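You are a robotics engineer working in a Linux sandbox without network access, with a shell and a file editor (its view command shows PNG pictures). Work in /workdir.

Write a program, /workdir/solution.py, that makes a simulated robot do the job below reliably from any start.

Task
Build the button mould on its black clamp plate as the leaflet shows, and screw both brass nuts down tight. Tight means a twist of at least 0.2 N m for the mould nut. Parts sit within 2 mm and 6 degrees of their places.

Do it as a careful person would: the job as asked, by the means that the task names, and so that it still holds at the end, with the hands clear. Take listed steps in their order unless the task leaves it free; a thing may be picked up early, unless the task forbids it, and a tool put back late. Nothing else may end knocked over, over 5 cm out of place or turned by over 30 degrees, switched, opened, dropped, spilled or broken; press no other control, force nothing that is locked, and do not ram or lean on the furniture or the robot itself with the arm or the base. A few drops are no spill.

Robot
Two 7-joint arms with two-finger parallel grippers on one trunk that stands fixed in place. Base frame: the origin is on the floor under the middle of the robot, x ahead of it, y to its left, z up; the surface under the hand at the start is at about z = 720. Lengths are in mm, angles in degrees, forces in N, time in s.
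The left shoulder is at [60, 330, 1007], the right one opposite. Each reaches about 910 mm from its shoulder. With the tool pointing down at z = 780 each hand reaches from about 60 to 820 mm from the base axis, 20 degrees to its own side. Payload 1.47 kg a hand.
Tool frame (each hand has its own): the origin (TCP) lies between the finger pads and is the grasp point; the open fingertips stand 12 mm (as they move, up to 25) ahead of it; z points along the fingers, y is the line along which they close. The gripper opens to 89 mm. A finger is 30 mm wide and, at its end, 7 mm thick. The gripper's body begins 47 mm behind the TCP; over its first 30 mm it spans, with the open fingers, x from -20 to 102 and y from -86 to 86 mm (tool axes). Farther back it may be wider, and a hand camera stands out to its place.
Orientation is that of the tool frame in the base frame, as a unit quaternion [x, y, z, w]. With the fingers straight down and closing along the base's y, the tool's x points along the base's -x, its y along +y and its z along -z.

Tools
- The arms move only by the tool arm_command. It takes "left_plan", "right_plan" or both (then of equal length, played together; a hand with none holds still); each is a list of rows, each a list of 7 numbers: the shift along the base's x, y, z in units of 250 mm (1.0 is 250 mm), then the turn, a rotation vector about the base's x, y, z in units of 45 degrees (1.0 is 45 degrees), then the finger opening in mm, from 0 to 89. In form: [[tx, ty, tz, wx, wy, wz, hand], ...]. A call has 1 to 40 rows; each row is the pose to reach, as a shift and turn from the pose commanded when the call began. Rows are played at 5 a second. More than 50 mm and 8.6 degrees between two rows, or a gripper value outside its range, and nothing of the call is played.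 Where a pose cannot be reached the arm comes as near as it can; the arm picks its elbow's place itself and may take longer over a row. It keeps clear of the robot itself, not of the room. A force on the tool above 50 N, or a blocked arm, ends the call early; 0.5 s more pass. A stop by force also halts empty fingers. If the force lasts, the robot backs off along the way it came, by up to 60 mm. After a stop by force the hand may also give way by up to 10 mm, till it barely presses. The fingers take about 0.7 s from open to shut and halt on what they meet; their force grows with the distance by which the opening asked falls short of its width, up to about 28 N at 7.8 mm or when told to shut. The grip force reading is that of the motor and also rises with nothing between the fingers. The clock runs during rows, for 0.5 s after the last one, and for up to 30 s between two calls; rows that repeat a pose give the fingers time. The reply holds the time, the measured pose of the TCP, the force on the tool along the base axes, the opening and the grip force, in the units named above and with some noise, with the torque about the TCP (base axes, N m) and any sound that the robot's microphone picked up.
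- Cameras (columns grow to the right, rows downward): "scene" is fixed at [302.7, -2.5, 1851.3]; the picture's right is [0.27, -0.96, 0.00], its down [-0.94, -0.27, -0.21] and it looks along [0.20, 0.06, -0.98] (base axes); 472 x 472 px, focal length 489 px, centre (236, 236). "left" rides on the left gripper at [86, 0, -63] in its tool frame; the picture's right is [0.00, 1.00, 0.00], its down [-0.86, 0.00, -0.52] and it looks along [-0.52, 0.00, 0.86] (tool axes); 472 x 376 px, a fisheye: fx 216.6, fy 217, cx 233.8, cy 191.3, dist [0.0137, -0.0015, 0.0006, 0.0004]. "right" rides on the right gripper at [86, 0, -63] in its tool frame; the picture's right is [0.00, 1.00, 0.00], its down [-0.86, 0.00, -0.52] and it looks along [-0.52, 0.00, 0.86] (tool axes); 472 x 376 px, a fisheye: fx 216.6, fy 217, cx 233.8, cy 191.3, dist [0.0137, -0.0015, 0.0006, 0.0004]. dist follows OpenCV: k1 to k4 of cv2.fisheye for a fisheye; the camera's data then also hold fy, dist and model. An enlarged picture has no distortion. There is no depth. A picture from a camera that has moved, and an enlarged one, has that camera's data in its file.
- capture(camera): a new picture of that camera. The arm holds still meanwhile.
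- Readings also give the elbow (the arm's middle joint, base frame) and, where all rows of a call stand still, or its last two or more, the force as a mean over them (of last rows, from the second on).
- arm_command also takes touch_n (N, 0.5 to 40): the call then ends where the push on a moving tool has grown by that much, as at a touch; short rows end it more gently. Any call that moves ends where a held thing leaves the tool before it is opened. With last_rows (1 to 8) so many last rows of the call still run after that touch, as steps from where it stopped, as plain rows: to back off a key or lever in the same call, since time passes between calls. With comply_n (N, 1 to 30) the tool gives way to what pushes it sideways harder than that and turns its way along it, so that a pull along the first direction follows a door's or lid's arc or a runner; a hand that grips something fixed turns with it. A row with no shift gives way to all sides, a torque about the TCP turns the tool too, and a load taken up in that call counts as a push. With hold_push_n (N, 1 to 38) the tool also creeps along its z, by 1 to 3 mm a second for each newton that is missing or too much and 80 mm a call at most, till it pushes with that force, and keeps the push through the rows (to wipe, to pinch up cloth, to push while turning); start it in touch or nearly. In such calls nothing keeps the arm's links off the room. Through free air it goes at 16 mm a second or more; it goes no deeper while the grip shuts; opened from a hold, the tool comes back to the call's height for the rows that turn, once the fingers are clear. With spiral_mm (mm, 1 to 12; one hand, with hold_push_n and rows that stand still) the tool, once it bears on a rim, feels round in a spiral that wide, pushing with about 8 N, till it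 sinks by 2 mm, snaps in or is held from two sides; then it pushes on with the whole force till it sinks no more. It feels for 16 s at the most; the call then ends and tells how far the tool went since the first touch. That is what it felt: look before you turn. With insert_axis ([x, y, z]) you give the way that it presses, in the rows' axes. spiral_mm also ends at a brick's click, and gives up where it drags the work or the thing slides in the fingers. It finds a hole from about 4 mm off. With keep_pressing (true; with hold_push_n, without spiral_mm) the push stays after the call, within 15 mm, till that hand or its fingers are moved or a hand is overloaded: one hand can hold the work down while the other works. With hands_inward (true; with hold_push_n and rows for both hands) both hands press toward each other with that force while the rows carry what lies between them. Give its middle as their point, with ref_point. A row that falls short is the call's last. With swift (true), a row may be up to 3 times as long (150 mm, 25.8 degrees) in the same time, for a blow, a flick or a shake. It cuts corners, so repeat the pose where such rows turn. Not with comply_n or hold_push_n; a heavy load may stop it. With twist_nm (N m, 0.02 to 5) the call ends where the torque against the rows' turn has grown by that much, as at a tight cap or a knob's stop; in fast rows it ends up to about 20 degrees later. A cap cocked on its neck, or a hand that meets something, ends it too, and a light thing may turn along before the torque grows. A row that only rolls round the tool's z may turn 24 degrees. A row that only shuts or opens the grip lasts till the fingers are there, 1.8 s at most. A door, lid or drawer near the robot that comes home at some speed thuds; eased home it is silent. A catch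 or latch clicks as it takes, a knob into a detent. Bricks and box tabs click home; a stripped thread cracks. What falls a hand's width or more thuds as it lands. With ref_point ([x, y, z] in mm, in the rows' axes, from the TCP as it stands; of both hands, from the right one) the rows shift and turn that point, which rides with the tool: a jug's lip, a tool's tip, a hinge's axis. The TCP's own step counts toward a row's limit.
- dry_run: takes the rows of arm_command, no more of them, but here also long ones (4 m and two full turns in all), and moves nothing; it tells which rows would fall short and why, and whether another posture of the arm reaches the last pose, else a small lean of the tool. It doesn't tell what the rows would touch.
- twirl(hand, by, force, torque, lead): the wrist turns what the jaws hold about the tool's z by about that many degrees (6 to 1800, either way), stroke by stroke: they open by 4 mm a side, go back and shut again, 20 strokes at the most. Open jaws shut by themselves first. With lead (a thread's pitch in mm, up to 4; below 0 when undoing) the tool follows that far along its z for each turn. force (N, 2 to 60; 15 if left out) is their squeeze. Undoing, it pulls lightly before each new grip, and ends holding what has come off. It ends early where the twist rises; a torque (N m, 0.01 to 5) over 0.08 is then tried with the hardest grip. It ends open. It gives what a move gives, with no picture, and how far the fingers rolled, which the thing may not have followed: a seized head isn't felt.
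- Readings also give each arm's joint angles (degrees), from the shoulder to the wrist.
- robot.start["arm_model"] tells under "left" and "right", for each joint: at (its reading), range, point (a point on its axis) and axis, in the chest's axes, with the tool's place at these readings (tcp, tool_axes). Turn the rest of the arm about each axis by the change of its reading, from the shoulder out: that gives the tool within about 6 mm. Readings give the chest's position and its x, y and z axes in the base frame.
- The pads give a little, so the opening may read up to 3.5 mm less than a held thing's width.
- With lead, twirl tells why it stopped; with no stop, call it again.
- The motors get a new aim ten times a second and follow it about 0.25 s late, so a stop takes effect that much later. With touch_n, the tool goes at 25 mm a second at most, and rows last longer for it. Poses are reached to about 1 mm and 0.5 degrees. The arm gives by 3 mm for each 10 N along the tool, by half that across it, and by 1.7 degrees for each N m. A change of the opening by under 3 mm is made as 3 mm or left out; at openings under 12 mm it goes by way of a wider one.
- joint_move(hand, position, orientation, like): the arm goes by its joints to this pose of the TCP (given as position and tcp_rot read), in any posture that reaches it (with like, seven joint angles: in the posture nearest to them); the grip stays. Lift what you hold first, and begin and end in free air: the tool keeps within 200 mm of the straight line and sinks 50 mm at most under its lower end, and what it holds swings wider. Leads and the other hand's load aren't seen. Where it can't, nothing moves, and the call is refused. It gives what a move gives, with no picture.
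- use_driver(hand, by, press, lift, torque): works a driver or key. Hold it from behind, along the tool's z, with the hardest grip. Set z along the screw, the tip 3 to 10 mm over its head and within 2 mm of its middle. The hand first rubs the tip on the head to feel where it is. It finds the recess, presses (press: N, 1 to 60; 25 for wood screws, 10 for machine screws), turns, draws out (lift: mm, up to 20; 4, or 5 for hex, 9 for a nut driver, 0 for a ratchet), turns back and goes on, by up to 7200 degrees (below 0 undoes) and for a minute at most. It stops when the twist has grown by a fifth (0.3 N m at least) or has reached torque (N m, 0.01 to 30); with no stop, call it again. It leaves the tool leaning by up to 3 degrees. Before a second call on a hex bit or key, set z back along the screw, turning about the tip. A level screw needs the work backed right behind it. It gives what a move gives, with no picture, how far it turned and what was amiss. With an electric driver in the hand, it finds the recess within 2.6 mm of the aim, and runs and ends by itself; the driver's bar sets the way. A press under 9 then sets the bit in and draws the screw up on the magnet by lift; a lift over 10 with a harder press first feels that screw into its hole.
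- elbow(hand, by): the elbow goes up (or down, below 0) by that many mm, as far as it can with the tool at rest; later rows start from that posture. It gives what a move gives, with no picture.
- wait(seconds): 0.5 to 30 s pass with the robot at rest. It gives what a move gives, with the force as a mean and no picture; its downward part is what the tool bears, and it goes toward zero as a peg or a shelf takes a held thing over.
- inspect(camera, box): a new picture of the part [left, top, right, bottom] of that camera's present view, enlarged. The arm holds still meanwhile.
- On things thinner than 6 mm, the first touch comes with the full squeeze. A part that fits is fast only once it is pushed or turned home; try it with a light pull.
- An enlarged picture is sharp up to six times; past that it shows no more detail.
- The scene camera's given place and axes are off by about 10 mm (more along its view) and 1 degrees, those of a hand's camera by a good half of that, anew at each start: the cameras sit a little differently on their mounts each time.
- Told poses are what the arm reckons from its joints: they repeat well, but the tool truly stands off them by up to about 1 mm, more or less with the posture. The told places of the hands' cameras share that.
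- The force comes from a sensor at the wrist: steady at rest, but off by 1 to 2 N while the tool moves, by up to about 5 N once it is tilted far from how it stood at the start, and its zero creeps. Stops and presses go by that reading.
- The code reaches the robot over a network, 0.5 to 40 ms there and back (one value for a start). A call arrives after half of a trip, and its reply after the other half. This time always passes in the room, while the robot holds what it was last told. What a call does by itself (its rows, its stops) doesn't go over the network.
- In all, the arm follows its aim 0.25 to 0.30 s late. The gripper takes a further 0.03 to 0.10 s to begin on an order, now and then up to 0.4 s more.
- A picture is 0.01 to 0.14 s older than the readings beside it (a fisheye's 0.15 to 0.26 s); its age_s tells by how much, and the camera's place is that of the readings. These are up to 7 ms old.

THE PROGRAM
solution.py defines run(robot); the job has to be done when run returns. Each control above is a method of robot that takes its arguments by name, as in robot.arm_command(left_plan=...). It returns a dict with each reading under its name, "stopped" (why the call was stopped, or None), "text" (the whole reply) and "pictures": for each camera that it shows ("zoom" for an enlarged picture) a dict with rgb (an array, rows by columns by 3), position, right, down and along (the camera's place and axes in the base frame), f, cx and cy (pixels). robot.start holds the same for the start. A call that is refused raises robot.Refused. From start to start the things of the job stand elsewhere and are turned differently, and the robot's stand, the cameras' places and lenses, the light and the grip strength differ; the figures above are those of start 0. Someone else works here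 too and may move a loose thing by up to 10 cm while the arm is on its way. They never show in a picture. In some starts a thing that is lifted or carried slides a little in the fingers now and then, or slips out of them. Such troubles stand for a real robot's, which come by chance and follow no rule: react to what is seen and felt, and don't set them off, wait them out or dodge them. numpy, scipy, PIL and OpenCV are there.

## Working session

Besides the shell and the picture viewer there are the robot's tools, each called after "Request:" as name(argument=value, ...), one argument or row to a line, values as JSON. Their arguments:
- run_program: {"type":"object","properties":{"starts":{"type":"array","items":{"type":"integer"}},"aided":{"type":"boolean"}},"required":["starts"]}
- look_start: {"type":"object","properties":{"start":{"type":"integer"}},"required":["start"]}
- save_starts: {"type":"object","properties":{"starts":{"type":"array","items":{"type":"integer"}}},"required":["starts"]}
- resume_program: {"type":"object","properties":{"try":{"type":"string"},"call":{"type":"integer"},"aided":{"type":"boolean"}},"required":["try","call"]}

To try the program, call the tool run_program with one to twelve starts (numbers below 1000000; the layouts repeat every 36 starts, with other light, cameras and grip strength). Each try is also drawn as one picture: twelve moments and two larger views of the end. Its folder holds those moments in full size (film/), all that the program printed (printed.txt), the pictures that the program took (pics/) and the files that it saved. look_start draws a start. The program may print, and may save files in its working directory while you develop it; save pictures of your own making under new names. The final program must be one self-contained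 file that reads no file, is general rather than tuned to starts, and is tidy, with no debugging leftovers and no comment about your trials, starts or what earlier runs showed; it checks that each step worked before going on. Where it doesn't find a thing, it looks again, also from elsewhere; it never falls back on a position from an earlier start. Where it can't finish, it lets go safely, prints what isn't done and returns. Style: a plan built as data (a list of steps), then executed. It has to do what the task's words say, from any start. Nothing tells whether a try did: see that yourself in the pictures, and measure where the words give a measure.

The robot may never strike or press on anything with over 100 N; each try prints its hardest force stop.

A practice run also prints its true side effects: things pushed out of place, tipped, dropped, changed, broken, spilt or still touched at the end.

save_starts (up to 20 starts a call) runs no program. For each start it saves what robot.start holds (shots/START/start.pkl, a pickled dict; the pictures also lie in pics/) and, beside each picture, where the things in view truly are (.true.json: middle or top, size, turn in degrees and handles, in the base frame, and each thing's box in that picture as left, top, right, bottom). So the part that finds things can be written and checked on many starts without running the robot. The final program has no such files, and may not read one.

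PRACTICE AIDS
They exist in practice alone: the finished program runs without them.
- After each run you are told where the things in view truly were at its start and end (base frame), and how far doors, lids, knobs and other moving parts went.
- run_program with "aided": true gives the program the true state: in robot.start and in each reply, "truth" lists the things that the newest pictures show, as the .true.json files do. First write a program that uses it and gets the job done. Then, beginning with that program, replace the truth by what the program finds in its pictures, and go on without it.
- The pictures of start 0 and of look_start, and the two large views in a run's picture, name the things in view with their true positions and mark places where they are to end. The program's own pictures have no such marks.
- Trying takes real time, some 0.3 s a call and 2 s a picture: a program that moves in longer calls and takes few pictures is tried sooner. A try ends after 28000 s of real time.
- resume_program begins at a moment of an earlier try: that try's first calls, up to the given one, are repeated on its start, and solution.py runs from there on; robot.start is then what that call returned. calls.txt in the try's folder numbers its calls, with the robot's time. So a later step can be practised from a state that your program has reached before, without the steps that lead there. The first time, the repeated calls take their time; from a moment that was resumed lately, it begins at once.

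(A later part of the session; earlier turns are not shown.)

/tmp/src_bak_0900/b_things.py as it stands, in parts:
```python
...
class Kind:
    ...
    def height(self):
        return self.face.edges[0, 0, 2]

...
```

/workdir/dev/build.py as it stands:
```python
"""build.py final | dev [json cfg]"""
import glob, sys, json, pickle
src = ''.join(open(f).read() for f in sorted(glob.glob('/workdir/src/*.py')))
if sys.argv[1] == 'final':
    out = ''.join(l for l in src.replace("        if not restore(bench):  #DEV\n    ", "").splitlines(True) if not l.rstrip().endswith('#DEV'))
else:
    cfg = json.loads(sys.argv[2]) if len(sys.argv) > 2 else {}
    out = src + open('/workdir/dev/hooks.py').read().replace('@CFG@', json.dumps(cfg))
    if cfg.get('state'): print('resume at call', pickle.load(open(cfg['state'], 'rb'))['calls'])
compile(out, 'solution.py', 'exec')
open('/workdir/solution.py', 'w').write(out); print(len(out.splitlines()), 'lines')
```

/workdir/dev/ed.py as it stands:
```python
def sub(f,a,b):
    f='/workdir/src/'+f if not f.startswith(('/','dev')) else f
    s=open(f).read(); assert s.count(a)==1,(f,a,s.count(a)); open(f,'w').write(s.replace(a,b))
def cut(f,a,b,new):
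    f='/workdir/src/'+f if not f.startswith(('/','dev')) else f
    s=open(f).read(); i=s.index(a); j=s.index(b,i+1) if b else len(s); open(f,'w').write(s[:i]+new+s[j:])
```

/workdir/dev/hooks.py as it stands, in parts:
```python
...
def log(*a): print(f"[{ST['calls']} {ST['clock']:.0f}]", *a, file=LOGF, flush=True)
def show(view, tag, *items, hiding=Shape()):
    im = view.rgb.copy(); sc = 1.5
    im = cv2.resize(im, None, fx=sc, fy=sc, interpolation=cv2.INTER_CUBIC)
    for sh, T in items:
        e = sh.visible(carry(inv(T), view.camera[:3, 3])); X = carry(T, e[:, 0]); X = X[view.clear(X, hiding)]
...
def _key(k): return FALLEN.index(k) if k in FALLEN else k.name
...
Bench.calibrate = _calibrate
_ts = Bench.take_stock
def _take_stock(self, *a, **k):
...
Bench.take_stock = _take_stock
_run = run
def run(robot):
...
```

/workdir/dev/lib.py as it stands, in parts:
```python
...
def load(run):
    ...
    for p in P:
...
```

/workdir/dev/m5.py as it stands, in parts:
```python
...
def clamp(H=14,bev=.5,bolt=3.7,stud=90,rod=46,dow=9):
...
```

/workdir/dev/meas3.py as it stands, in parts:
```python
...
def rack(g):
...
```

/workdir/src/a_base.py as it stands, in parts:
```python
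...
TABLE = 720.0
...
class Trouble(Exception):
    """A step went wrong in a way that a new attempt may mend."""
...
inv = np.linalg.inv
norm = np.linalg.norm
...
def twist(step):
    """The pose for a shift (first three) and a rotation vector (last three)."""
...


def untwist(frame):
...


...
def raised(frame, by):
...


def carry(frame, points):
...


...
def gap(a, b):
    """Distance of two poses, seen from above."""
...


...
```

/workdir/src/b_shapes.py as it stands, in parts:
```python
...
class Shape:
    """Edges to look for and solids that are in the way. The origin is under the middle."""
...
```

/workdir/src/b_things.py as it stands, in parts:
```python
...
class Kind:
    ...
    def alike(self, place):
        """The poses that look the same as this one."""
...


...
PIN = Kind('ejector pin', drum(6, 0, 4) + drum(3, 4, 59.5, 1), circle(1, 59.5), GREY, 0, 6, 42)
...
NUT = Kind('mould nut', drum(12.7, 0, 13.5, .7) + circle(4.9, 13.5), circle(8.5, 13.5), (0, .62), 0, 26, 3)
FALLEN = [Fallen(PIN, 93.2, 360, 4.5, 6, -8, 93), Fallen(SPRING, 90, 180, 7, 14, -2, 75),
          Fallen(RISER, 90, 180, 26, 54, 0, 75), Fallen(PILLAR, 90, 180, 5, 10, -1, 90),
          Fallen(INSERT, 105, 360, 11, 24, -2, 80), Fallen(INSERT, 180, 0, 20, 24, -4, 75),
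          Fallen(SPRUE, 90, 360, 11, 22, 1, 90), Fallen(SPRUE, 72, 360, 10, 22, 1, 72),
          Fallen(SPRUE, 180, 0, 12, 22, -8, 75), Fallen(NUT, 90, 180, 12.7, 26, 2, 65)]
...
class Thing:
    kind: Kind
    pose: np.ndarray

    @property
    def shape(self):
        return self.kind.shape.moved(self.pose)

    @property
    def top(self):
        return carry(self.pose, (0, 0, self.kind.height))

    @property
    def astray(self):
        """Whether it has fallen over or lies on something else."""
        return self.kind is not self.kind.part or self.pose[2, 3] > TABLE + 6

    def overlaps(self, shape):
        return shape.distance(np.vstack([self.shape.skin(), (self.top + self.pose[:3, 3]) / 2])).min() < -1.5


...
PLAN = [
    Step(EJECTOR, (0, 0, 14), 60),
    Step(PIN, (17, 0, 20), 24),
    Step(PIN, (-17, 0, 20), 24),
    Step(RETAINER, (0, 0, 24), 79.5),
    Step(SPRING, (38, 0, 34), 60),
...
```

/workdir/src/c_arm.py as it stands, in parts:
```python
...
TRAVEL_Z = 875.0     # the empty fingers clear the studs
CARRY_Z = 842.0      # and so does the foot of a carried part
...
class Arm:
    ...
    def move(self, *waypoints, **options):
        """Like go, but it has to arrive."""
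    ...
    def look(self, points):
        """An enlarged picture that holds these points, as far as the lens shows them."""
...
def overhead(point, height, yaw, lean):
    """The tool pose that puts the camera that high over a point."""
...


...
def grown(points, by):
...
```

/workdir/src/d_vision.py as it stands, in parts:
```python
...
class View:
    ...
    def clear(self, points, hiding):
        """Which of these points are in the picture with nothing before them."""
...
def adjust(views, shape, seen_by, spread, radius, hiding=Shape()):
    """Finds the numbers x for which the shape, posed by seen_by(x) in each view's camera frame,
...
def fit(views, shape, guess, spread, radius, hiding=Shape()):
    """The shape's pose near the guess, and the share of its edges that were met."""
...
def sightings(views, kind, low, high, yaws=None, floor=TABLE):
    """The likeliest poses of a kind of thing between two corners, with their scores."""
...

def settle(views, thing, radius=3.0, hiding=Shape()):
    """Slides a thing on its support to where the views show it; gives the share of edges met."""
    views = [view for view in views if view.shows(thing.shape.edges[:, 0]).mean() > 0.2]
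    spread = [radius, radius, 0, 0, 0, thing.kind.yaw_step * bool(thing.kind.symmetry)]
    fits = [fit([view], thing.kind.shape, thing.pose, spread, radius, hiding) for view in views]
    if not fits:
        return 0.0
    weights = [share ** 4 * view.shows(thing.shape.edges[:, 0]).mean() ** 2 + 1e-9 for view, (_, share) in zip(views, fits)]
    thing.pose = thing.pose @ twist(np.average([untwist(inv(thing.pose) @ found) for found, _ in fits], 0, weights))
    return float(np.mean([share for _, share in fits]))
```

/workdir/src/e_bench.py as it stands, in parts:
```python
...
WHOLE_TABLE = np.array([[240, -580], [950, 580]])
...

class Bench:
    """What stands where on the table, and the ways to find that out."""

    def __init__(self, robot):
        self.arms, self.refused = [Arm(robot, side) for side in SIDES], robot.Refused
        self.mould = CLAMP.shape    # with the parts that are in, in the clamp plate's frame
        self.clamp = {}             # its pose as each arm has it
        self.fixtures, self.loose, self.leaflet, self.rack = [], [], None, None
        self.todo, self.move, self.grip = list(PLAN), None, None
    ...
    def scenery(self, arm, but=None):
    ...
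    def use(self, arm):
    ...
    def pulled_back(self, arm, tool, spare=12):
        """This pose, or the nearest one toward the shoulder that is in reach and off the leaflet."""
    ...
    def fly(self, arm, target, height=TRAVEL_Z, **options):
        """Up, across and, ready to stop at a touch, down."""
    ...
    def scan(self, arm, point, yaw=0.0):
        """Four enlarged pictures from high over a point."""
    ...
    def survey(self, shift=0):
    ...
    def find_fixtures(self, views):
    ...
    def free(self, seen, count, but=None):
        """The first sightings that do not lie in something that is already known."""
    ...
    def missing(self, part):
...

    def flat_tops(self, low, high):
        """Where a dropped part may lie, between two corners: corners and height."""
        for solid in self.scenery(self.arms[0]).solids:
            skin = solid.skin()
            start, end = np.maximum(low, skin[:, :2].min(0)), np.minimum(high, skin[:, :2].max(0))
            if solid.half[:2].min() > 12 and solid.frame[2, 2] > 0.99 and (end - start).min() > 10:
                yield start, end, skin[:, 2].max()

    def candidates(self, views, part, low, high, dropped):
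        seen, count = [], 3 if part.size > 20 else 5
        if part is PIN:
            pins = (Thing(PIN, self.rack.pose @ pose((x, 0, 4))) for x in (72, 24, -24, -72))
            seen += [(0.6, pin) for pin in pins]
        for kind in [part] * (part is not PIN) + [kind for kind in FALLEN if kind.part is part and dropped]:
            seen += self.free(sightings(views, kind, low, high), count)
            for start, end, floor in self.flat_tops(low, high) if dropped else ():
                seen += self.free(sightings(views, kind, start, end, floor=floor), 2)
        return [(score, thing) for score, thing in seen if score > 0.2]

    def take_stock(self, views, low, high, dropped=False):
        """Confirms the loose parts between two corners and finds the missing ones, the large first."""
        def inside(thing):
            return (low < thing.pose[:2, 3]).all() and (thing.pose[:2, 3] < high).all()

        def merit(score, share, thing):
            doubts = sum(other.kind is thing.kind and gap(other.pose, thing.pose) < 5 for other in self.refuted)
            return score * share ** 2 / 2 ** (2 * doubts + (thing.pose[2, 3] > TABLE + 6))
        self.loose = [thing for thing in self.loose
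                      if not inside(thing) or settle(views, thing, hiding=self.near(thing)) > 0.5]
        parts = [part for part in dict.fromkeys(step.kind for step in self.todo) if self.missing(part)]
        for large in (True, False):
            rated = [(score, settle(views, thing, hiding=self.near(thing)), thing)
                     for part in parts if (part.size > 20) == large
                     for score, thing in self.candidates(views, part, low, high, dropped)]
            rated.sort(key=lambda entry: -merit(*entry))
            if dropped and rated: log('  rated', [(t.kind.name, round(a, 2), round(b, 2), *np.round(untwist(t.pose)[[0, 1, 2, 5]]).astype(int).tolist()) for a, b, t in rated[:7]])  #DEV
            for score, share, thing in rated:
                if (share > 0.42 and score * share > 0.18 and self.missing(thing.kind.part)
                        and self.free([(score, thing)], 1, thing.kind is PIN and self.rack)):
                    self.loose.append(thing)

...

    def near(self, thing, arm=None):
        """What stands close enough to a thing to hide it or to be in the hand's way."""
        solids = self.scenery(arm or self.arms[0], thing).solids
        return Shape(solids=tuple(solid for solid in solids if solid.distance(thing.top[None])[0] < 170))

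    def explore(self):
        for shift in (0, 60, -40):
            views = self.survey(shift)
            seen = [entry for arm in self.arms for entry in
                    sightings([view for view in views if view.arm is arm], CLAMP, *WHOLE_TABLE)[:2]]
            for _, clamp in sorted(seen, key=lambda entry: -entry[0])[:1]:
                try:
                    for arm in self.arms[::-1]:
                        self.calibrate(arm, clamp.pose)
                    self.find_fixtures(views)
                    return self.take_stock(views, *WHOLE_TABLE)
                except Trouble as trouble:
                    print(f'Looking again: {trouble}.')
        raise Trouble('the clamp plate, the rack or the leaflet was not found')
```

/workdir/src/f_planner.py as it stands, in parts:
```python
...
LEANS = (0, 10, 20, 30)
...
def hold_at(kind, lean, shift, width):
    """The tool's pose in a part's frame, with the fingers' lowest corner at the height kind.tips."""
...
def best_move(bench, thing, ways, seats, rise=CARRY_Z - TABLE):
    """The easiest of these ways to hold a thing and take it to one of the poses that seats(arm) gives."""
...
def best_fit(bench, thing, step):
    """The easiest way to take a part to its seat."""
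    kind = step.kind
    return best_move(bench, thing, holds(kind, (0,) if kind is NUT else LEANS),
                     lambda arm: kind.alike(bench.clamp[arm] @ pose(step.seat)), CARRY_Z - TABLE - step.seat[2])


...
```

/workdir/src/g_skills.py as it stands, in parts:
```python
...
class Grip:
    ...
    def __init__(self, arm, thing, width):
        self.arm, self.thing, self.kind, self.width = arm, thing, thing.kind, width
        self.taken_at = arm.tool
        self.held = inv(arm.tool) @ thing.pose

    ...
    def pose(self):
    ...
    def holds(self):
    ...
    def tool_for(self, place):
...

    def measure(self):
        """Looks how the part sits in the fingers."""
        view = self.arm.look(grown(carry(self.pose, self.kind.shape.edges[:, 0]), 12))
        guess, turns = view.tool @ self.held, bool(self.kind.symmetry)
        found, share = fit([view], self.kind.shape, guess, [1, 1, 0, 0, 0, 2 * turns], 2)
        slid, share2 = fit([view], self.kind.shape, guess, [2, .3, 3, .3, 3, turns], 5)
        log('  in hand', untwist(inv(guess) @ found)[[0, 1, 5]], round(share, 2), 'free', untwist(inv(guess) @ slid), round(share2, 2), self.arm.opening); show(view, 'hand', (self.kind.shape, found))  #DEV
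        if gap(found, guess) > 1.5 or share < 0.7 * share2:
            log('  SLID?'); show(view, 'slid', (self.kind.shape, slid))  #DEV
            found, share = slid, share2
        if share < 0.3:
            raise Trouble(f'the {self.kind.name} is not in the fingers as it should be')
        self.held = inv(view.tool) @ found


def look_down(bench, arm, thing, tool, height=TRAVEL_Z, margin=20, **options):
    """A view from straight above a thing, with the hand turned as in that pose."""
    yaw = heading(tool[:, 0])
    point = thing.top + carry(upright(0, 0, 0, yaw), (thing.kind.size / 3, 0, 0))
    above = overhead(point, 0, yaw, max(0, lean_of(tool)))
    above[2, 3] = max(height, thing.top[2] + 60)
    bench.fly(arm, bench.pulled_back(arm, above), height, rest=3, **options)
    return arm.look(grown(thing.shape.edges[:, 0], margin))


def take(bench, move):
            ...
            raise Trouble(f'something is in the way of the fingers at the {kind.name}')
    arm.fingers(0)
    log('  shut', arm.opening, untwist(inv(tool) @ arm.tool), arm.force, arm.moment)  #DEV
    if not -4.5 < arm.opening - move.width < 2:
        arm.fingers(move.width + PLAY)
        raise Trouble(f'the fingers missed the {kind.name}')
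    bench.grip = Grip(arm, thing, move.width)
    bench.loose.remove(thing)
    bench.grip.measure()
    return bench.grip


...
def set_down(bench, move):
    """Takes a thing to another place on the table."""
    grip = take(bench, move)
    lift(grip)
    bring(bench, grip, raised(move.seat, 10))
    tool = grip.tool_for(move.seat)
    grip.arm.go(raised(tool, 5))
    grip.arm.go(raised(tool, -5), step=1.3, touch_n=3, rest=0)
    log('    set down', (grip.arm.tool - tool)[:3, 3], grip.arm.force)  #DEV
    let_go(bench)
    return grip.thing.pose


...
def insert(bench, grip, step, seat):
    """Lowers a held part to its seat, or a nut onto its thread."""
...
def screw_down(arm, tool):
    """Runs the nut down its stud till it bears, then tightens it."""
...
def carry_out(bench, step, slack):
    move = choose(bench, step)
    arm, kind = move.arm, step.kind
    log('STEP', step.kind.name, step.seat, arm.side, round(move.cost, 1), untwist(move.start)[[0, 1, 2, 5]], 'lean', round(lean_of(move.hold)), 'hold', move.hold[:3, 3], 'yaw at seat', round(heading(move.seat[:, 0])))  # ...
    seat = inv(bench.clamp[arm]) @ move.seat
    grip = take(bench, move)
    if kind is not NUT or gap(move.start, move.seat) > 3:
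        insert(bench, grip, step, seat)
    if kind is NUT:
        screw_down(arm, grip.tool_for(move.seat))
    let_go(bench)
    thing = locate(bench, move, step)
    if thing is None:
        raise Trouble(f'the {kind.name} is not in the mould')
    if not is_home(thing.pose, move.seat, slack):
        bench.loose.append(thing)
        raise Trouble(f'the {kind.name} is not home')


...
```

```bash
cd /workdir && cp -r src /tmp/src_bak_1020 && cat > /tmp/e1.py <<'EOF'
import sys; sys.path.insert(0,'/workdir/dev')
from ed import *
cut('g_skills.py','        self.held = inv(arm.tool) @ thing.pose','\n    @property','''        self.held = self.first = inv(arm.tool) @ thing.pose
        self.bias = np.eye(4)
''')
cut('g_skills.py','    def measure(self):','def look_down','''    def look(self):
        return self.arm.look(grown(carry(self.pose, self.kind.shape.edges[:, 0]), 14))

    def slid(self, view, hiding=Shape()):
        """The part's pose in the tool frame, given that it may have slid down or swung between the pads."""
        best, held = 0.3, None
        for sunk, aside in ((0, .3), (4, .3), (8, .3), (12, .3), (0, 2)):
            def place(x):
                return pose(x[:3] - (0, 0, sunk)) @ view.tool @ twist([0, 0, 0, 0, *x[3:]]) @ self.first
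            x, share = adjust([view], self.kind.shape, lambda x: [inv(view.camera) @ place(x)],
                              [aside, aside, 4, 2 + aside, 0.5], 3, hiding)
            if share - sunk / 200 - aside / 20 > best:
                best, held = share - sunk / 200 - aside / 20, inv(view.tool) @ place(x)
                self.dbg = (sunk, aside, x, round(share, 2))  #DEV
        if held is None:
            show(view, 'lost', (self.kind.shape, view.tool @ self.held))  #DEV
            raise Trouble(f'the {self.kind.name} is not in the fingers as it should be')
        return held

    def note(self, hiding):
        """Looks how the part sits in the fingers while it is still on its support."""
        view, spread = self.look(), [1, 1, 0, 0, 0, 2 * bool(self.kind.symmetry)]
        found, share = fit([view], self.kind.shape, view.tool @ self.held, spread, 2, hiding)
        log('  noted', untwist(inv(view.tool @ self.held) @ found)[[0, 1, 5]], round(share, 2), self.arm.opening, versus(self.kind, found)); show(view, 'note', (self.kind.shape, found), hiding=hiding)  #DEV
        self.held = self.first = inv(view.tool) @ found
        self.bias = inv(self.slid(view, hiding)) @ self.first

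    def measure(self):
        """Looks how the part sits in the fingers now."""
        view = self.look()
        self.held = self.slid(view) @ self.bias
        d = untwist(inv(self.first) @ self.held); log('  in hand' if norm(d[:3]) < 1 else '  SLID', d, self.dbg[:2], self.dbg[3], self.arm.opening, versus(self.kind, view.tool @ self.held)); show(view, 'hand', (self.kind.shape, view.tool @ self.held))  #DEV


''')
sub('g_skills.py','    bench.grip.measure()\n    return bench.grip','    bench.grip.note(near)\n    return bench.grip')
sub('g_skills.py','step=1.3, touch_n=3, rest=0)','step=1.3, touch_n=4, rest=0)')
sub('g_skills.py','        screw_down(arm, grip.tool_for(move.seat))','''        tool = grip.tool_for(move.seat)
        screw_down(arm, raised(tool, (move.seat @ move.hold - tool)[2, 3]))''')
sub('f_planner.py','''    kind = step.kind
    return best_move(bench, thing, holds(kind, (0,) if kind is NUT else LEANS),
                     lambda arm: kind.alike(bench.clamp[arm] @ pose(step.seat)), CARRY_Z - TABLE - step.seat[2])''',
'''    kind = step.kind
    ways = [(0, hold_at(NUT, 0, 0, NUT.width), NUT.width)] if kind is NUT else holds(kind, LEANS)
    return best_move(bench, thing, ways, lambda arm: kind.alike(bench.clamp[arm] @ pose(step.seat)),
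                     CARRY_Z - TABLE - step.seat[2])''')

cut('d_vision.py','def settle(',None,'''def settle(views, thing, radius=3.0, hiding=Shape(), unseen=0.0):
    """Slides a thing on its support to where the views show it; gives the share of edges met."""
    points, spread = thing.shape.edges[::3, 0], [radius, radius, 0, 0, 0, thing.kind.yaw_step * bool(thing.kind.symmetry)]
    steps, shares, weights = [], [], []
    for view in views:
        shown = view.clear(points, hiding).mean()
        if shown > 0.2:
            found, share = fit([view], thing.kind.shape, thing.pose, spread, radius, hiding)
            steps.append(untwist(inv(thing.pose) @ found))
            shares.append(share)
            weights.append(share ** 4 * shown ** 2 + 1e-9)
    if not steps:
        return unseen
    thing.pose = thing.pose @ twist(np.average(steps, 0, weights))
    return float(np.mean(shares))
''')

cut('e_bench.py','    def flat_tops(','    def near(','''    def flat_tops(self, low, high):
        """Where a dropped part may lie, between two corners: corners and height."""
        for solid in self.scenery(self.arms[0]).solids:
            skin = solid.skin()
            start, end = np.maximum(low, skin[:, :2].min(0)), np.minimum(high, skin[:, :2].max(0))
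            if solid.half[:2].min() > 12.8 and solid.frame[2, 2] > 0.99 and (end - start).min() > 10:
                yield start, end, skin[:, 2].max()

    def candidates(self, views, part, low, high, dropped):
        """Sightings of a part between two corners, each with its score and its share of edges met."""
        seen, count = [], 3 if part.size > 20 else 5
        if part is PIN:
            pins = (Thing(PIN, self.rack.pose @ pose((x, 0, 4))) for x in (72, 24, -24, -72))
            seen += [(0.6, pin) for pin in pins if within(pin, low, high)]
        for kind in [part] * (part is not PIN) + [kind for kind in FALLEN if kind.part is part and dropped]:
            seen += self.free(sightings(views, kind, low, high), count)
            for start, end, floor in self.flat_tops(low, high) if dropped else ():
                seen += self.free(sightings(views, kind, start, end, floor=floor), 2)
        return [(score, settle(views, thing, hiding=self.near(thing)), thing)
                for score, thing in seen if score > (0.08 if dropped else 0.2)]

    def ranked(self, candidates):
        def merit(score, share, thing):
            doubts = sum(other.kind.part is thing.kind.part and gap(other.pose, thing.pose) < 12 for other in self.refuted)
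            return score * share ** 2 / 2 ** (2 * doubts + (thing.pose[2, 3] > TABLE + 6))
        return sorted(candidates, key=lambda entry: -merit(*entry))

    def vacant(self, thing):
        return bool(self.free([(0, thing)], 1, thing.kind is PIN and self.rack))

    def take_stock(self, views):
        """Finds the parts that stand on the table, the large first."""
        for large in (True, False):
            seen = [entry for part in PARTS if (part.size > 20) == large
                    for entry in self.candidates(views, part, *WHOLE_TABLE, False)]
            for score, share, thing in self.ranked(seen):
                if share > 0.42 and score * share > 0.18 and self.missing(thing.kind) and self.vacant(thing):
                    self.loose.append(thing)

    def look_closely(self, guess):
        """Two views from near tell whether a part is really there, and how it lies."""
        point, arm = guess.pose[:3, 3], self.arms[int(guess.pose[1, 3] < 0)]
        self.use(arm)
        views = []
        for aside in (-55, 55):
            tool = overhead(point + (0, aside, 0), 215, 0, 10)
            self.fly(arm, self.pulled_back(arm, raised(tool, max(0, TRAVEL_Z - tool[2, 3]))), opening=89, rest=3)
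            views.append(arm.look(grown(guess.shape.edges[:, 0], 35)))
        seen = self.ranked(self.candidates(views, guess.kind.part, point[:2] - 25, point[:2] + 25, True))
        for spread in ([1, 1, 0, 0, 0, 1], [3, 3, 8, 8, 8, 2]):
            for score, _, thing in seen[:3]:
                place, share = fit(views, thing.kind.shape, thing.pose, spread, max(spread[2], 2), self.near(thing))
                log('   close', thing.kind.name, round(score, 2), round(_, 2), round(share, 2), untwist(place)); show(views[0], f'close{spread[0]}{seen.index((score, _, thing))}', (thing.kind.shape, place))  #DEV
                if share > 0.6 and score > 0.12 and self.vacant(Thing(thing.kind, raised(place, 1))):
                    return self.loose.append(Thing(thing.kind, place))
        self.refuted.append(guess)

    def search(self, views, low, high):
        """Checks the loose parts between two corners, and looks there for the missing ones."""
        self.loose = [thing for thing in self.loose if not within(thing, low, high)
                      or settle(views, thing, hiding=self.near(thing), unseen=1) > 0.45]
        for part in sorted(filter(self.missing, PARTS), key=lambda part: -part.size):
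            tried, seen = [], self.ranked(self.candidates(views, part, low, high, True))
            log('  rated', [(t.kind.name, round(a, 2), round(b, 2), *np.round(untwist(t.pose)[[0, 1, 2, 5]]).astype(int).tolist()) for a, b, t in seen[:6]])  #DEV
            for _, share, thing in seen:
                if (self.missing(part) and len(tried) < 4 and share > 0.25 and self.vacant(thing)
                        and all(gap(thing.pose, other) > 18 for other in tried)):
                    tried.append(thing.pose)
                    self.look_closely(thing)

    def look_round(self, point):
        point, arm = point[:2], self.arms[int(point[1] < 0)]
        self.use(arm)
        self.search(self.scan(arm, point), point - 150, point + 150)

    def look_everywhere(self, shift):
        views = self.survey(shift)
        if settle(views, self.rack) < 0.35:
            self.loose = [thing for thing in self.loose if thing.kind is not PIN]
            self.find_fixtures(views)
        self.search(views, *WHOLE_TABLE)

''')
sub('e_bench.py','self.take_stock(views, *WHOLE_TABLE)','self.take_stock(views)')
sub('e_bench.py','class Bench:','''def within(thing, low, high):
    return (low < thing.pose[:2, 3]).all() and (thing.pose[:2, 3] < high).all()


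class Bench:''')
open('/workdir/src/b_things.py','a').write('PARTS = list(dict.fromkeys(step.kind for step in PLAN))\n')

cut('dev/hooks.py','_ts = Bench.take_stock','_run = run','''def _wrap(name):
    f = getattr(Bench, name)
    def g(self, *a):
        old = list(self.loose); n = ST['calls']
        if name == 'search': pickle.dump(dict(views=[(v.pic, v.arm.side, v.at, v.opening) for v in a[0]], box=a[1:], old=[(_key(t.kind), t.pose) for t in old], done=len(PLAN) - len(self.todo)), open(f"stock_{n:04d}.pkl", 'wb'))
        f(self, *a)
        log('stock', len(self.loose), 'of', len(self.todo), 'gone', [t.kind.name for t in old if t not in self.loose], 'new', [(t.kind.name, *np.round(untwist(t.pose)[[0, 1, 2, 5]]).astype(int).tolist()) for t in self.loose if t not in old and name == 'search'])
    setattr(Bench, name, g)
_wrap('take_stock'); _wrap('search')
def versus(kind, place):
    t = [x for x in ST['truth'] or [] if 'centre' in x and kind.part.name.split()[-1] in x['name']]
    if not t: return ''
    mid = carry(place @ getattr(kind, 'rest', np.eye(4)), (0, 0, kind.part.height / 2))
    x = min(t, key=lambda x: norm(mid - x['centre']))
    return f"truth {(np.array(x['centre']) - mid) @ place[:3, :3]} tilt {x.get('tilt')}"
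''')
EOF
python /tmp/e1.py && python dev/build.py dev '{}' && ls runs | tail -5 && grep -n "truth" runs/020*/printed.txt | head -2 | cut -c1-600; python - <<'EOF'
import json,glob
f=sorted(glob.glob('/workdir/shots/2/**/*scene.true.json',recursive=True))[0]
d=json.load(open(f)); d=d if isinstance(d,list) else d.get('things',d)
print([(x['name'],x.get('size')) for x in d])
EOF
```

```text
1560 lines
016_start2
017_start2
018_start2
019_start2
020_start2
[('ejector plate', [96.0, 50.0, 10.0]), ('retainer plate', [96.0, 50.0, 10.0]), ('core plate', [152.0, 54.0, 18.0]), ('cavity plate', [152.0, 54.0, 22.0]), ('riser block', [26.0, 54.0, 36.0]), ('ejector pin', [12.0, 12.0, 60.0]), ('return spring', [14.0, 14.0, 16.0]), ('core insert', [24.0, 24.0, 20.0]), ('guide pillar', [10.0, 10.0, 36.0]), ('riser block', [26.0, 54.0, 36.0]), ('ejector pin', [12.0, 12.0, 60.0]), ('return spring', [14.0, 14.0, 16.0]), ('core insert', [24.0, 24.0, 20.0]), ('guide pillar', [10.0, 10.0, 36.0]), ('sprue bush', [22.0, 22.0, 34.0]), ('locating ring', [48.0, 48.0, 10.0])]
```

Request:
run_program(
  starts=[2,3],
  aided=true,
)

```text
start 2: the program ran to its end; ended at 918 s after 655 calls; force stops 0; side effects: none; picture: runs/021_start2/film.png
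truly, at the start (base frame, mm): ejector plate middle [341.0, 48.0, 725.0], turned 178.0 degrees; retainer plate middle [524.0, 405.0, 725.0], turned 15.0 degrees; core plate middle [629.0, 237.0, 729.0], turned -91.0 degrees; cavity plate middle [609.0, -319.0, 731.0], turned -11.0 degrees; riser block middle [768.0, 174.0, 738.0], turned 164.0 degrees; ejector pin middle [735.0, 82.0, 754.0], turned -90.0 degrees; return spring middle [685.0, -186.0, 728.0], turned 30.0 degrees; core insert middle [427.0, -146.0, 730.0], turned -15.0 degrees; guide pillar middle [511.0, 261.0, 738.0], turned -36.0 degrees; riser block middle [708.0, 321.0, 738.0], turned -88.0 degrees; ejector pin middle [735.0, 34.0, 754.0], turned -90.0 degrees; return spring middle [559.0, 343.0, 728.0], turned -100.0 degrees; core insert middle [756.0, -193.0, 730.0], turned -155.0 degrees; guide pillar middle [571.0, 186.0, 738.0], turned -45.0 degrees; sprue bush middle [530.0, -113.0, 737.0], turned -11.0 degrees; locating ring middle [608.0, -193.0, 725.0], turned -73.0 degrees
truly, at the end (base frame, mm): ejector plate middle [610.0, 1.0, 739.0], turned 90.0 degrees; retainer plate middle [524.0, 405.0, 725.0], turned 15.0 degrees; core plate middle [629.0, 237.0, 729.0], turned -91.0 degrees; cavity plate middle [609.0, -319.0, 731.0], turned -11.0 degrees; riser block middle [768.0, 174.0, 738.0], turned 164.0 degrees; ejector pin middle [610.0, 18.0, 770.0], turned -75.0 degrees; return spring middle [685.0, -186.0, 728.0], turned 30.0 degrees; core insert middle [427.0, -146.0, 730.0], turned -15.0 degrees; guide pillar middle [511.0, 261.0, 738.0], turned -36.0 degrees; riser block middle [708.0, 321.0, 738.0], turned -88.0 degrees; ejector pin middle [677.0, -16.0, 732.0], turned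 -78.0 degrees; return spring middle [559.0, 343.0, 728.0], turned -100.0 degrees; core insert middle [756.0, -193.0, 730.0], turned -155.0 degrees; guide pillar middle [571.0, 186.0, 738.0], turned -45.0 degrees; sprue bush middle [530.0, -113.0, 737.0], turned -11.0 degrees; locating ring middle [608.0, -193.0, 725.0], turned -73.0 degrees
Trouble with the ejector pin: the ejector pin is not in the mould.
Trouble with the ejector pin: no ejector pin was found.
Trouble with the ejector pin: no ejector pin was found.
Trouble with the ejector pin: no ejector pin was found.
Trouble with the ejector pin: no ejector pin was found.
Trouble with the ejector pin: no ejector pin was found.
Trouble with the ejector pin: no ejector pin was found.
Trouble with the ejector pin: no ejector pin was found.
Trouble with the ejector pin: no ejector pin was found.
Giving up: the ejector pin could not be fitted.
Not done: the ejector pin at (-17, 0, 20) on the clamp plate.
Not done: the retainer plate at (0, 0, 24) on the clamp plate.
Not done: the return spring at (38, 0, 34) on the clamp plate.
Not done: the return spring at (-38, 0, 34) on the clamp plate.
Not done: the riser block at (63, 0, 14) on the clamp plate.
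Not done: the riser block at (-63, 0, 14) on the clamp plate.
Not done: the core plate at (0, 0, 50) on the clamp plate.
Not done: the core insert at (17, 0, 60) on the clamp plate.
Not done: the core insert at (-17, 0, 60) on the clamp plate.
Not done: the guide pillar at (49, 16, 54) on the clamp plate.
Not done: the guide pillar at (-49, -16, 54) on the clamp plate.
Not done: the cavity plate at (0, 0, 68) on the clamp plate.
Not done: the sprue bush at (0, 0, 68) on the clamp plate.
Not done: the locating ring at (0, 0, 90) on the clamp plate.
Not done: the mould nut at (63, 0, 90) on the clamp plate.
Not done: the mould nut at (-63, 0, 90) on the clamp plate.

start 3: the program ran to its end; ended at 1170 s after 538 calls; force stops 0; side effects: none; picture: runs/021_start3/film.png
truly, at the start (base frame, mm): ejector plate middle [492.0, 25.0, 725.0], turned 7.0 degrees; retainer plate middle [726.0, 291.0, 725.0], turned -131.0 degrees; core plate middle [599.0, 260.0, 729.0], turned 80.0 degrees; cavity plate middle [607.0, -361.0, 731.0], turned -159.0 degrees; riser block middle [362.0, 128.0, 738.0], turned 146.0 degrees; ejector pin middle [735.0, -18.0, 754.0], turned -90.0 degrees; return spring middle [488.0, -206.0, 728.0], turned 168.0 degrees; core insert middle [609.0, -248.0, 730.0], turned -13.0 degrees; guide pillar middle [619.0, 39.0, 738.0], turned 98.0 degrees; riser block middle [474.0, 111.0, 738.0], turned -93.0 degrees; ejector pin middle [735.0, -66.0, 754.0], turned -90.0 degrees; return spring middle [400.0, -9.0, 728.0], turned 37.0 degrees; core insert middle [754.0, -412.0, 730.0], turned -15.0 degrees; guide pillar middle [519.0, -121.0, 738.0], turned 82.0 degrees; sprue bush middle [362.0, -376.0, 737.0], turned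 9.0 degrees; locating ring middle [436.0, -304.0, 725.0], turned 137.0 degrees
truly, at the end (base frame, mm): ejector plate middle [610.0, -100.0, 739.0], turned -90.0 degrees; retainer plate middle [610.0, -100.0, 749.0], turned 90.0 degrees; core plate middle [610.0, -100.0, 779.0], turned -90.0 degrees; cavity plate middle [610.0, -100.0, 799.0], turned -90.0 degrees; riser block middle [610.0, -37.0, 752.0], turned 90.0 degrees; ejector pin middle [610.0, -117.0, 770.0], turned -120.0 degrees; return spring middle [610.0, -137.0, 762.0], turned -116.0 degrees; core insert middle [611.0, -83.0, 790.0], turned 32.0 degrees; guide pillar middle [594.0, -51.0, 792.0], turned 113.0 degrees; riser block middle [610.0, -163.0, 752.0], turned -90.0 degrees; ejector pin middle [611.0, -83.0, 770.0], turned -74.0 degrees; return spring middle [610.0, -62.0, 762.0], turned -8.0 degrees; core insert middle [610.0, -117.0, 790.0], turned 61.0 degrees; guide pillar middle [626.0, -149.0, 792.0], turned 96.0 degrees; sprue bush middle [610.0, -100.0, 805.0], turned 54.0 degrees; locating ring middle [610.0, -100.0, 815.0], turned 167.0 degrees
Trouble with the locating ring: the locating ring is not home.
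The mould is built and both nuts are tight.
```

```bash
cd /workdir && awk '/STEP ejector pin \(-17/{p=1} p' runs/021_start2/log.txt | head -50 | cut -c1-330; echo; grep -E "in hand|SLID|noted" runs/021_start3/log.txt | cut -c1-170 | head -50
```

```text
[116 188] STEP ejector pin (-17, 0, 20) right 4.1 [735.36  35.37 724.    30.11] lean 20 hold [-8.42  0.   70.27] yaw at seat 0
[119 195]   overhead [2.07 1.28 0.  ] 0.8
[122 201]   hover [ 0.28 -0.42  0.  ] 0.54
[124 205]   shut 6.0 [ 0.03  0.2  -0.02 -0.33  0.08  0.29] [-0.1 -0.3  0. ] [-0.1  -0.05 -0.03]
[125 205]   noted [ 0.26  0.05 -0.  ] 0.74 6.0 truth [-3.97 -0.59  0.35] tilt 1
[128 209]   mould [ 0.15 -0.21 -0.21] 0.94 at point [0.15 0.15]
[131 215]   SLID [ 1.57 -1.    0.82 -0.04 -1.17  0.08] (0, 2) 0.71 6.0 truth [-4.1   0.87 -0.8 ] tilt 1
[133 219]     down [1.1  0.19 4.53] [-0.2  0.5  0.1] [-0.11 -0.02 -0.03]
[134 220]     push [2.   0.29 3.83] [-0.2 -1.1  8.5] [-0.2  -0.06 -0.05]
[135 222]     down [5.9  0.09 2.73] [-0.4 -0.2  1. ] [-0.12 -0.03 -0.02]
[136 240]     feel_round [ 4.9  -0.81  1.23] [2.5 2.3 5.8] [-0.06 -0.16 -0.04]
[138 244]     MISS [-4.62  2.35  4.54  0.08 -0.71 -1.15] [0.  0.7 0. ]
[142 247]   check 0 [ 0.48  0.17 -0.28  0.26  0.39  0.  ] 0.17
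[142 247]   check 4 [ 0.27  0.59  4.56  0.52 -0.46  0.  ] 0.25
[142 247] TROUBLE the ejector pin is not in the mould
[146 251]   check 0 [ 1.62 -0.56 -0.26 -0.17  1.81  0.  ] 0.4
[146 251]   check 4 [-0.14  0.11  3.57 -0.11 -1.2  -0.  ] 0.32
[151 253]   rated [('ejector pin', 0.6, 0.22, 734, -62, 724, 90), ('fallen ejector pin', 0.28, 0.37, 568, 68, 734, 91), ('fallen ejector pin', 0.26, 0.34, 654, 68, 734, 90), ('ejector pin', 0.6, 0.14, 734, -12, 724, 90), ('ejector pin', 0.6, 0.12, 737, 35, 724, 90), ('fallen ejector pin', 0.11, 0.36, 717, 74, 736, 89)]
[156 268]    close fallen ejector pin 0.24 0.42 0.45 [566.11  70.18 734.     0.     0.    90.01]
[156 268]    close fallen ejector pin 0.16 0.28 0.27 [565.26  45.5  734.     0.     0.    89.08]
[156 268]    close fallen ejector pin 0.24 0.42 0.37 [566.    70.22 731.18   0.27   0.92  89.93]
[156 268]    close fallen ejector pin 0.16 0.28 0.29 [566.07  44.95 736.23   0.88  -0.13  89.88]
[160 274]    close fallen ejector pin 0.26 0.43 0.43 [654.24  70.26 734.     0.     0.    89.91]
[160 274]    close fallen ejector pin 0.18 0.41 0.39 [628.37  53.11 734.     0.     0.    -0.26]
[160 274]    close fallen ejector pin 0.26 0.43 0.29 [654.4   71.14 732.37   0.36  -0.97  89.53]
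[160 274]    close fallen ejector pin 0.18 0.41 0.38 [627.49  51.52 737.57   1.68  -0.29   0.03]
[164 279]    close ejector pin 0.6 0.15 0.16 [737.4   83.87 724.     0.     0.    90.11]
[164 279]    close fallen ejector pin 0.09 0.38 0.36 [718.3   75.94 736.     0.     0.    89.95]
[164 279]    close ejector pin 0.6 0.15 0.22 [739.14  85.5  726.46  -4.79  -3.46  90.04]
[164 279]    close fallen ejector pin 0.09 0.38 0.27 [718.27  75.79 732.74  -2.59   2.59  89.96]
[169 288]    close fallen ejector pin 0.22 0.4 0.37 [566.89 -69.83 734.    -0.    -0.   -90.46]
[169 288]    close fallen ejector pin 0.1 0.28 0.24 [593.85 -48.09 744.     0.     0.   170.2 ]
[169 288]    close fallen ejector pin 0.1 0.14 0.16 [604.44 -48.8  744.     0.     0.    10.89]
[169 288]    close fallen ejector pin 0.22 0.4 0.31 [566.56 -69.59 731.56   1.87   1.54 -90.8 ]
[169 288]    close fallen ejector pin 0.1 0.28 0.23 [591.05 -47.5  732.23 -15.42   4.09 170.69]
[169 288]    close fallen ejector pin 0.1 0.14 0.15 [607.68 -48.2  735.84  -4.06  12.9    9.97]
[169 288] stock 15 of 16 gone [] new []
[211 316]   rated [('ejector pin', 0.6, 0.48, 734, 84, 724, 90), ('fallen ejector pin', 0.29, 0.5, 656, -71, 734, -90), ('fallen ejector pin', 0.33, 0.45, 632, 164, 738, 179), ('fallen ejector pin', 0.28, 0.44, 654, 190, 738, -92), ('ejector pin', 0.6, 0.2, 737, -62, 724, 90), ('fallen ejector pin', 0.27, 0.39, 656, -49, 734, 91
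[216 347]    close ejector pin 0.6 0.16 0.13 [736.82  81.4  724.     0.     0.    90.07]
[216 347]    close fallen ejector pin 0.08 0.39 0.37 [751.57  76.   736.     0.     0.    89.63]
[216 347]    close fallen ejector pin 0.09 0.38 0.37 [718.52  76.04 736.     0.     0.    90.15]
[216 347]    close ejector pin 0.6 0.16 0.21 [737.65  81.5  722.18  -6.46   1.56  89.98]
[216 347]    close fallen ejector pin 0.08 0.39 0.31 [751.81  75.55 733.5   -1.46   1.4   89.57]
[216 347]    close fallen ejector pin 0.09 0.38 0.33 [718.2   75.77 732.25   0.21  -0.67  90.18]
[221 357]    close fallen ejector pin 0.28 0.4 0.39 [654.98 -49.65 734.     0.     0.    87.13]
[221 357]    close fallen ejector pin 0.26 0.4 0.39 [654.38 -70.09 734.     0.     0.   -89.86]
[221 357]    close fallen ejector pin 0.28 0.4 0.42 [654.96 -49.57 736.21   0.11  -0.19  87.26]
[221 357]    close fallen ejector pin 0.26 0.4 0.33 [654.33 -69.63 730.61   0.63   1.05 -89.82]
[226 367]    close fallen ejector pin 0.25 0.47 0.39 [628.37 165.55 738.     0.     0.   179.48]
[226 367]    close fallen ejector pin 0.26 0.43 0.32 [624.51 165.63 738.     0.     0.    -2.15]

[83 132]   noted [-0.17  0.35 -0.07] 0.97 50.0 truth [ 0.48 -0.76 -0.11] tilt 0
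[89 143]   in hand [ 0.26 -0.04  0.53 -0.02 -0.58  0.08] (0, 0.3) 1.0 50.0 truth [-0.05  0.52 -0.65] tilt 0
[106 176]   noted [ 0.1  -0.08 -0.  ] 1.0 5.9 truth [ 0.77 -0.29  0.25] tilt 0
[112 187]   in hand [-0.17  0.04 -0.02  0.    0.13 -0.03] (0, 0.3) 1.0 5.9 truth [ 1.61 -0.39  0.16] tilt 0
[129 211]   noted [ 0.06  0.11 -0.  ] 0.93 5.9 truth [ 0.88 -0.39  0.19] tilt 0
[135 222]   in hand [-0.16 -0.    0.05  0.    0.17 -0.  ] (0, 0.3) 0.94 5.9 truth [ 0.46  0.13 -0.06] tilt 0
[151 247]   noted [-0.14 -0.11 -0.  ] 1.0 50.0 truth [ 0.78 -0.14 -0.22] tilt 0
[157 258]   in hand [-0.06 -0.02 -0.08  0.    0.1  -0.02] (0, 0.3) 0.99 50.0 truth [0.19 0.66 0.26] tilt 0
[174 289]   noted [-0.34 -0.21  0.  ] 0.98 14.0 truth [ 1.16  0.17 -0.1 ] tilt 0
[180 298]   in hand [-0.04 -0.   -0.06 -0.    0.05 -0.  ] (0, 0.3) 1.0 13.7 truth [1.19 0.34 0.06] tilt 0
[196 328]   noted [ 0.06 -0.02  0.  ] 1.0 14.0 truth [ 0.92 -0.18 -0.18] tilt 0
[202 338]   in hand [-0.03 -0.    0.02 -0.    0.07 -0.  ] (0, 0.3) 1.0 14.0 truth [ 0.82 -0.79 -0.2 ] tilt 0
[218 368]   noted [-0.45 -0.11  0.09] 1.0 54.0 truth [ 0.64 -0.57 -0.19] tilt 0
[224 376]   in hand [-0.02  0.01 -0.07 -0.    0.02  0.02] (0, 0.3) 1.0 54.0 truth [0.96 0.35 0.23] tilt 0
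[241 417]   noted [0.1  0.16 0.09] 1.0 54.0 truth [ 0.38 -0.51 -0.32] tilt 0
[247 425]   in hand [-0.02  0.02 -0.01 -0.    0.    0.01] (0, 0.3) 1.0 54.0 truth [ 0.66 -1.12 -0.21] tilt 0
[264 466]   noted [-0.05 -0.01  0.1 ] 0.94 54.0 truth [-0.12  0.22 -0.16] tilt 0
[271 477]   in hand [-0.01  0.03 -0.04  0.   -0.01 -0.02] (0, 0.3) 0.95 54.0 truth [ 0.18 -0.   -0.11] tilt 0
[288 511]   noted [ 0.17  0.12 -0.  ] 0.89 17.6 truth [ 0.76 -0.17 -0.23] tilt 0
[294 520]   in hand [ 0.21 -0.03  0.18  0.   -0.31  0.  ] (0, 0.3) 0.97 17.6 truth [ 0.44 -0.15 -0.72] tilt 0
[309 545]   noted [-0.72  0.51 -0.  ] 0.96 16.7 truth [ 1.58 -0.21 -0.07] tilt 0
[315 554]   in hand [-0.11 -0.02 -0.06 -0.    0.18 -0.  ] (0, 0.3) 1.0 16.7 truth [ 0.74 -1.23 -0.31] tilt 0
[330 581]   noted [-0.35  0.31  0.  ] 1.0 10.1 truth [ 1.15 -0.29 -0.44] tilt 1
[336 590]   in hand [-0.    0.03 -0.04  0.    0.   -0.01] (0, 0.3) 1.0 10.1 truth [-0.03 -0.38 -0.9 ] tilt 1
[353 616]   noted [ 0.17 -0.04 -0.  ] 1.0 10.1 truth [ 1.06 -0.15 -0.18] tilt 0
[359 624]   in hand [ 0.46  0.04  0.17 -0.01 -0.52  0.04] (0, 0.3) 0.97 10.1 truth [ 1.08 -0.43 -0.74] tilt 0
[374 648]   noted [-0.04  0.37 -0.04] 0.94 54.0 truth [ 0.53 -0.94 -0.26] tilt 0
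[380 657]   in hand [ 0.17 -0.15  0.17  0.   -0.14  0.  ] (0, 0.3) 0.97 54.0 truth [ 0.26 -0.08 -0.84] tilt 0
[395 685]   noted [ 0.11  0.12 -0.  ] 0.94 22.0 truth [ 0.41 -0.58 -0.35] tilt 0
[401 694]   in hand [ 0.14 -0.04  0.03  0.   -0.17 -0.  ] (0, 0.3) 0.99 22.0 truth [ 0.45 -0.05 -0.58] tilt 0
[416 719]   noted [-0.43  0.31  0.  ] 0.92 48.1 truth [ 1.47 -0.8  -0.49] tilt 0
[422 727]   in hand [ 0.07 -0.08  0.17  0.   -0.4  -0.  ] (0, 0.3) 0.94 48.1 truth [ 0.75 -0.2  -0.36] tilt 0
[442 749]   noted [ 0.37  0.39 -0.  ] 0.94 48.1 truth [ 0.04  0.13 -1.5 ] tilt 0
[448 756]   in hand [-0.05 -0.02  0.01  0.   -0.08  0.  ] (0, 0.3) 0.92 48.1 truth [-0.4  -0.01 -2.01] tilt 1
[463 779]   noted [-0.09  0.73 -0.  ] 0.96 25.9 
[469 787]   in hand [-0.    0.   -0.02  0.    0.    0.  ] (0, 0.3) 0.97 25.9 
[505 983]   noted [-0.12  0.47  0.  ] 0.97 25.6 
[511 991]   in hand [-0.    0.01 -0.    0.   -0.   -0.  ] (0, 0.3) 0.97 25.6 
```

```bash
cd /workdir && awk '/STEP locating ring/{p=1} p' runs/021_start3/log.txt | cut -c1-260 | head -90
```

```text
[408 705] STEP locating ring (0, 0, 90) right 2.7 [ 434.83 -304.46  720.      0.  ] lean 0 hold [ 0.    0.   25.38] yaw at seat 30
[410 708]   overhead [0.65 1.11 0.  ] 1.0
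[413 716]   hover [-0.98 -0.15  0.  ] 0.92
[415 719]   shut 48.1 [-0.3  -0.01 -0.02  0.11  0.   -0.11] [-0.1  0.1 -0.6] [ 0.   -0.04 -0.02]
[416 719]   noted [-0.43  0.31  0.  ] 0.92 48.1 truth [ 1.47 -0.8  -0.49] tilt 0
[419 723]   mould [ 0.24  0.07 -0.06] 0.91 at point [-0.08  0.24]
[422 727]   in hand [ 0.07 -0.08  0.17  0.   -0.4  -0.  ] (0, 0.3) 0.94 48.1 truth [ 0.75 -0.2  -0.36] tilt 0
[424 732]     down [1.13 0.04 0.46] [-0.2 -0.1 -0.4] [ 0.03 -0.07  0.01]
[429 737]   check 0 [ 1.74  0.03  1.31  0.11 -0.63 -0.  ] 0.91
[429 737] TROUBLE the locating ring is not home
[434 739] stock 3 of 3 gone [] new []
[434 739] STEP locating ring (0, 0, 90) right 2.7 [610.41 -99.03 811.3   30.17] lean 0 hold [ 0.    0.   25.38] yaw at seat 30
[436 742]   overhead [ 0.37 -0.3  -0.  ] 0.93
[439 746]   hover [-0.39 -0.49 -0.  ] 0.91
[441 749]   shut 48.1 [ 0.4  -0.24 -0.41 -0.06  0.09 -0.21] [-0.4 -0.1 -0.5] [ 0.03 -0.07  0.  ]
[442 749]   noted [ 0.37  0.39 -0.  ] 0.94 48.1 truth [ 0.04  0.13 -1.5 ] tilt 0
[445 752]   mould [ 0.31 -0.25 -0.04] 0.91 at point [0.25 0.31]
[448 756]   in hand [-0.05 -0.02  0.01  0.   -0.08  0.  ] (0, 0.3) 0.92 48.1 truth [-0.4  -0.01 -2.01] tilt 1
[450 761]     down [1.05 0.34 1.61] [-0.4 -0.2 -0.1] [ 0.04 -0.06 -0.01]
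[455 766]   check 0 [ 1.2   0.06  1.38  0.05 -0.64 -0.  ] 0.88
[455 766] checkpoint 16 real 635 cpu 61
[455 766] STEP mould nut (63, 0, 90) right 0.0 [ 442.69 -226.01  720.     15.  ] lean 0 hold [ 0.    0.   27.82] yaw at seat 30
[457 769]   overhead [0.72 0.77 0.  ] 1.0
[460 776]   hover [-0.51 -0.44  0.  ] 0.91
[462 779]   shut 25.9 [ 0.12 -0.52 -0.58  0.11  0.01  0.07] [-0.6  0.   0. ] [ 0.   -0.04 -0.01]
[463 779]   noted [-0.09  0.73 -0.  ] 0.96 25.9 
[466 783]   mould [ 0.08 -0.42  0.07] 0.93 at point [0.35 0.08]
[469 787]   in hand [-0.    0.   -0.02  0.    0.    0.  ] (0, 0.3) 0.97 25.9 
[471 790]     down [-0.2  -0.07  7.73] [-0.4  0.1 -0.4] [-0.03 -0.06 -0.01]
[472 852]   twirl 1070.0 7 None [609.7 -36.8 841.6] 160.0 38.9
[473 913]   twirl 910.0 6 None [610.1 -36.8 838.4] 169.1 39.6
[474 946]     !stopped twirl the twist at the wrist rose to the torque asked for
[474 946]   twirl 173.0 4 the twist at the wrist rose to the torque asked for [609.7 -37.  838.4] 9.9 38.3
[491 964]   tighten -0.007 [0.11 0.13 0.1  0.1  0.01 0.11 0.19 0.16 0.15 0.27 0.22 0.31]
[497 970]   check 0 [ 0.56  0.12  0.55 -0.26 -0.15 -0.  ] 0.97
[497 970] checkpoint 17 real 800 cpu 62
[497 970] STEP mould nut (-63, 0, 90) right 0.0 [470.72 -56.78 720.    30.  ] lean 0 hold [ 0.    0.   27.82] yaw at seat 30
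[499 972]   overhead [1.03 0.22 0.  ] 1.0
[502 980]   hover [-0.43 -0.37  0.  ] 0.93
[504 983]   shut 25.6 [ 0.27 -0.31  0.02 -0.11 -0.03 -0.13] [-0.6 -0.4 -0.5] [ 0.05 -0.09  0.  ]
[505 983]   noted [-0.12  0.47  0.  ] 0.97 25.6 
[508 987]   mould [ 0.99 -0.15 -0.1 ] 0.95 at point [0.04 0.99]
[511 991]   in hand [-0.    0.01 -0.    0.   -0.   -0.  ] (0, 0.3) 0.97 25.6 
[513 995]     down [-0.05 -0.27  7.61] [-0.8 -0.2 -0.5] [ 0.01 -0.09 -0.02]
[514 1058]   twirl 1100.0 7 None [ 610.4 -162.7  842.2] 175.3 38.3
[515 1118]   twirl 900.0 6 None [ 609.6 -162.7  838.9] 175.7 38.3
[516 1142]     !stopped twirl the twist at the wrist rose to the torque asked for
[516 1142]   twirl 132.0 3 the twist at the wrist rose to the torque asked for [ 609.6 -163.2  838.2] 105.2 38.3
[531 1160]   tighten -0.013 [0.05 0.01 0.09 0.1  0.13 0.15 0.19 0.22 0.24 0.29]
[537 1167]   check 0 [ 0.33  0.71  0.41 -0.22 -0.19  0.  ] 0.96
[538 1170] end real 980 cpu 63
```

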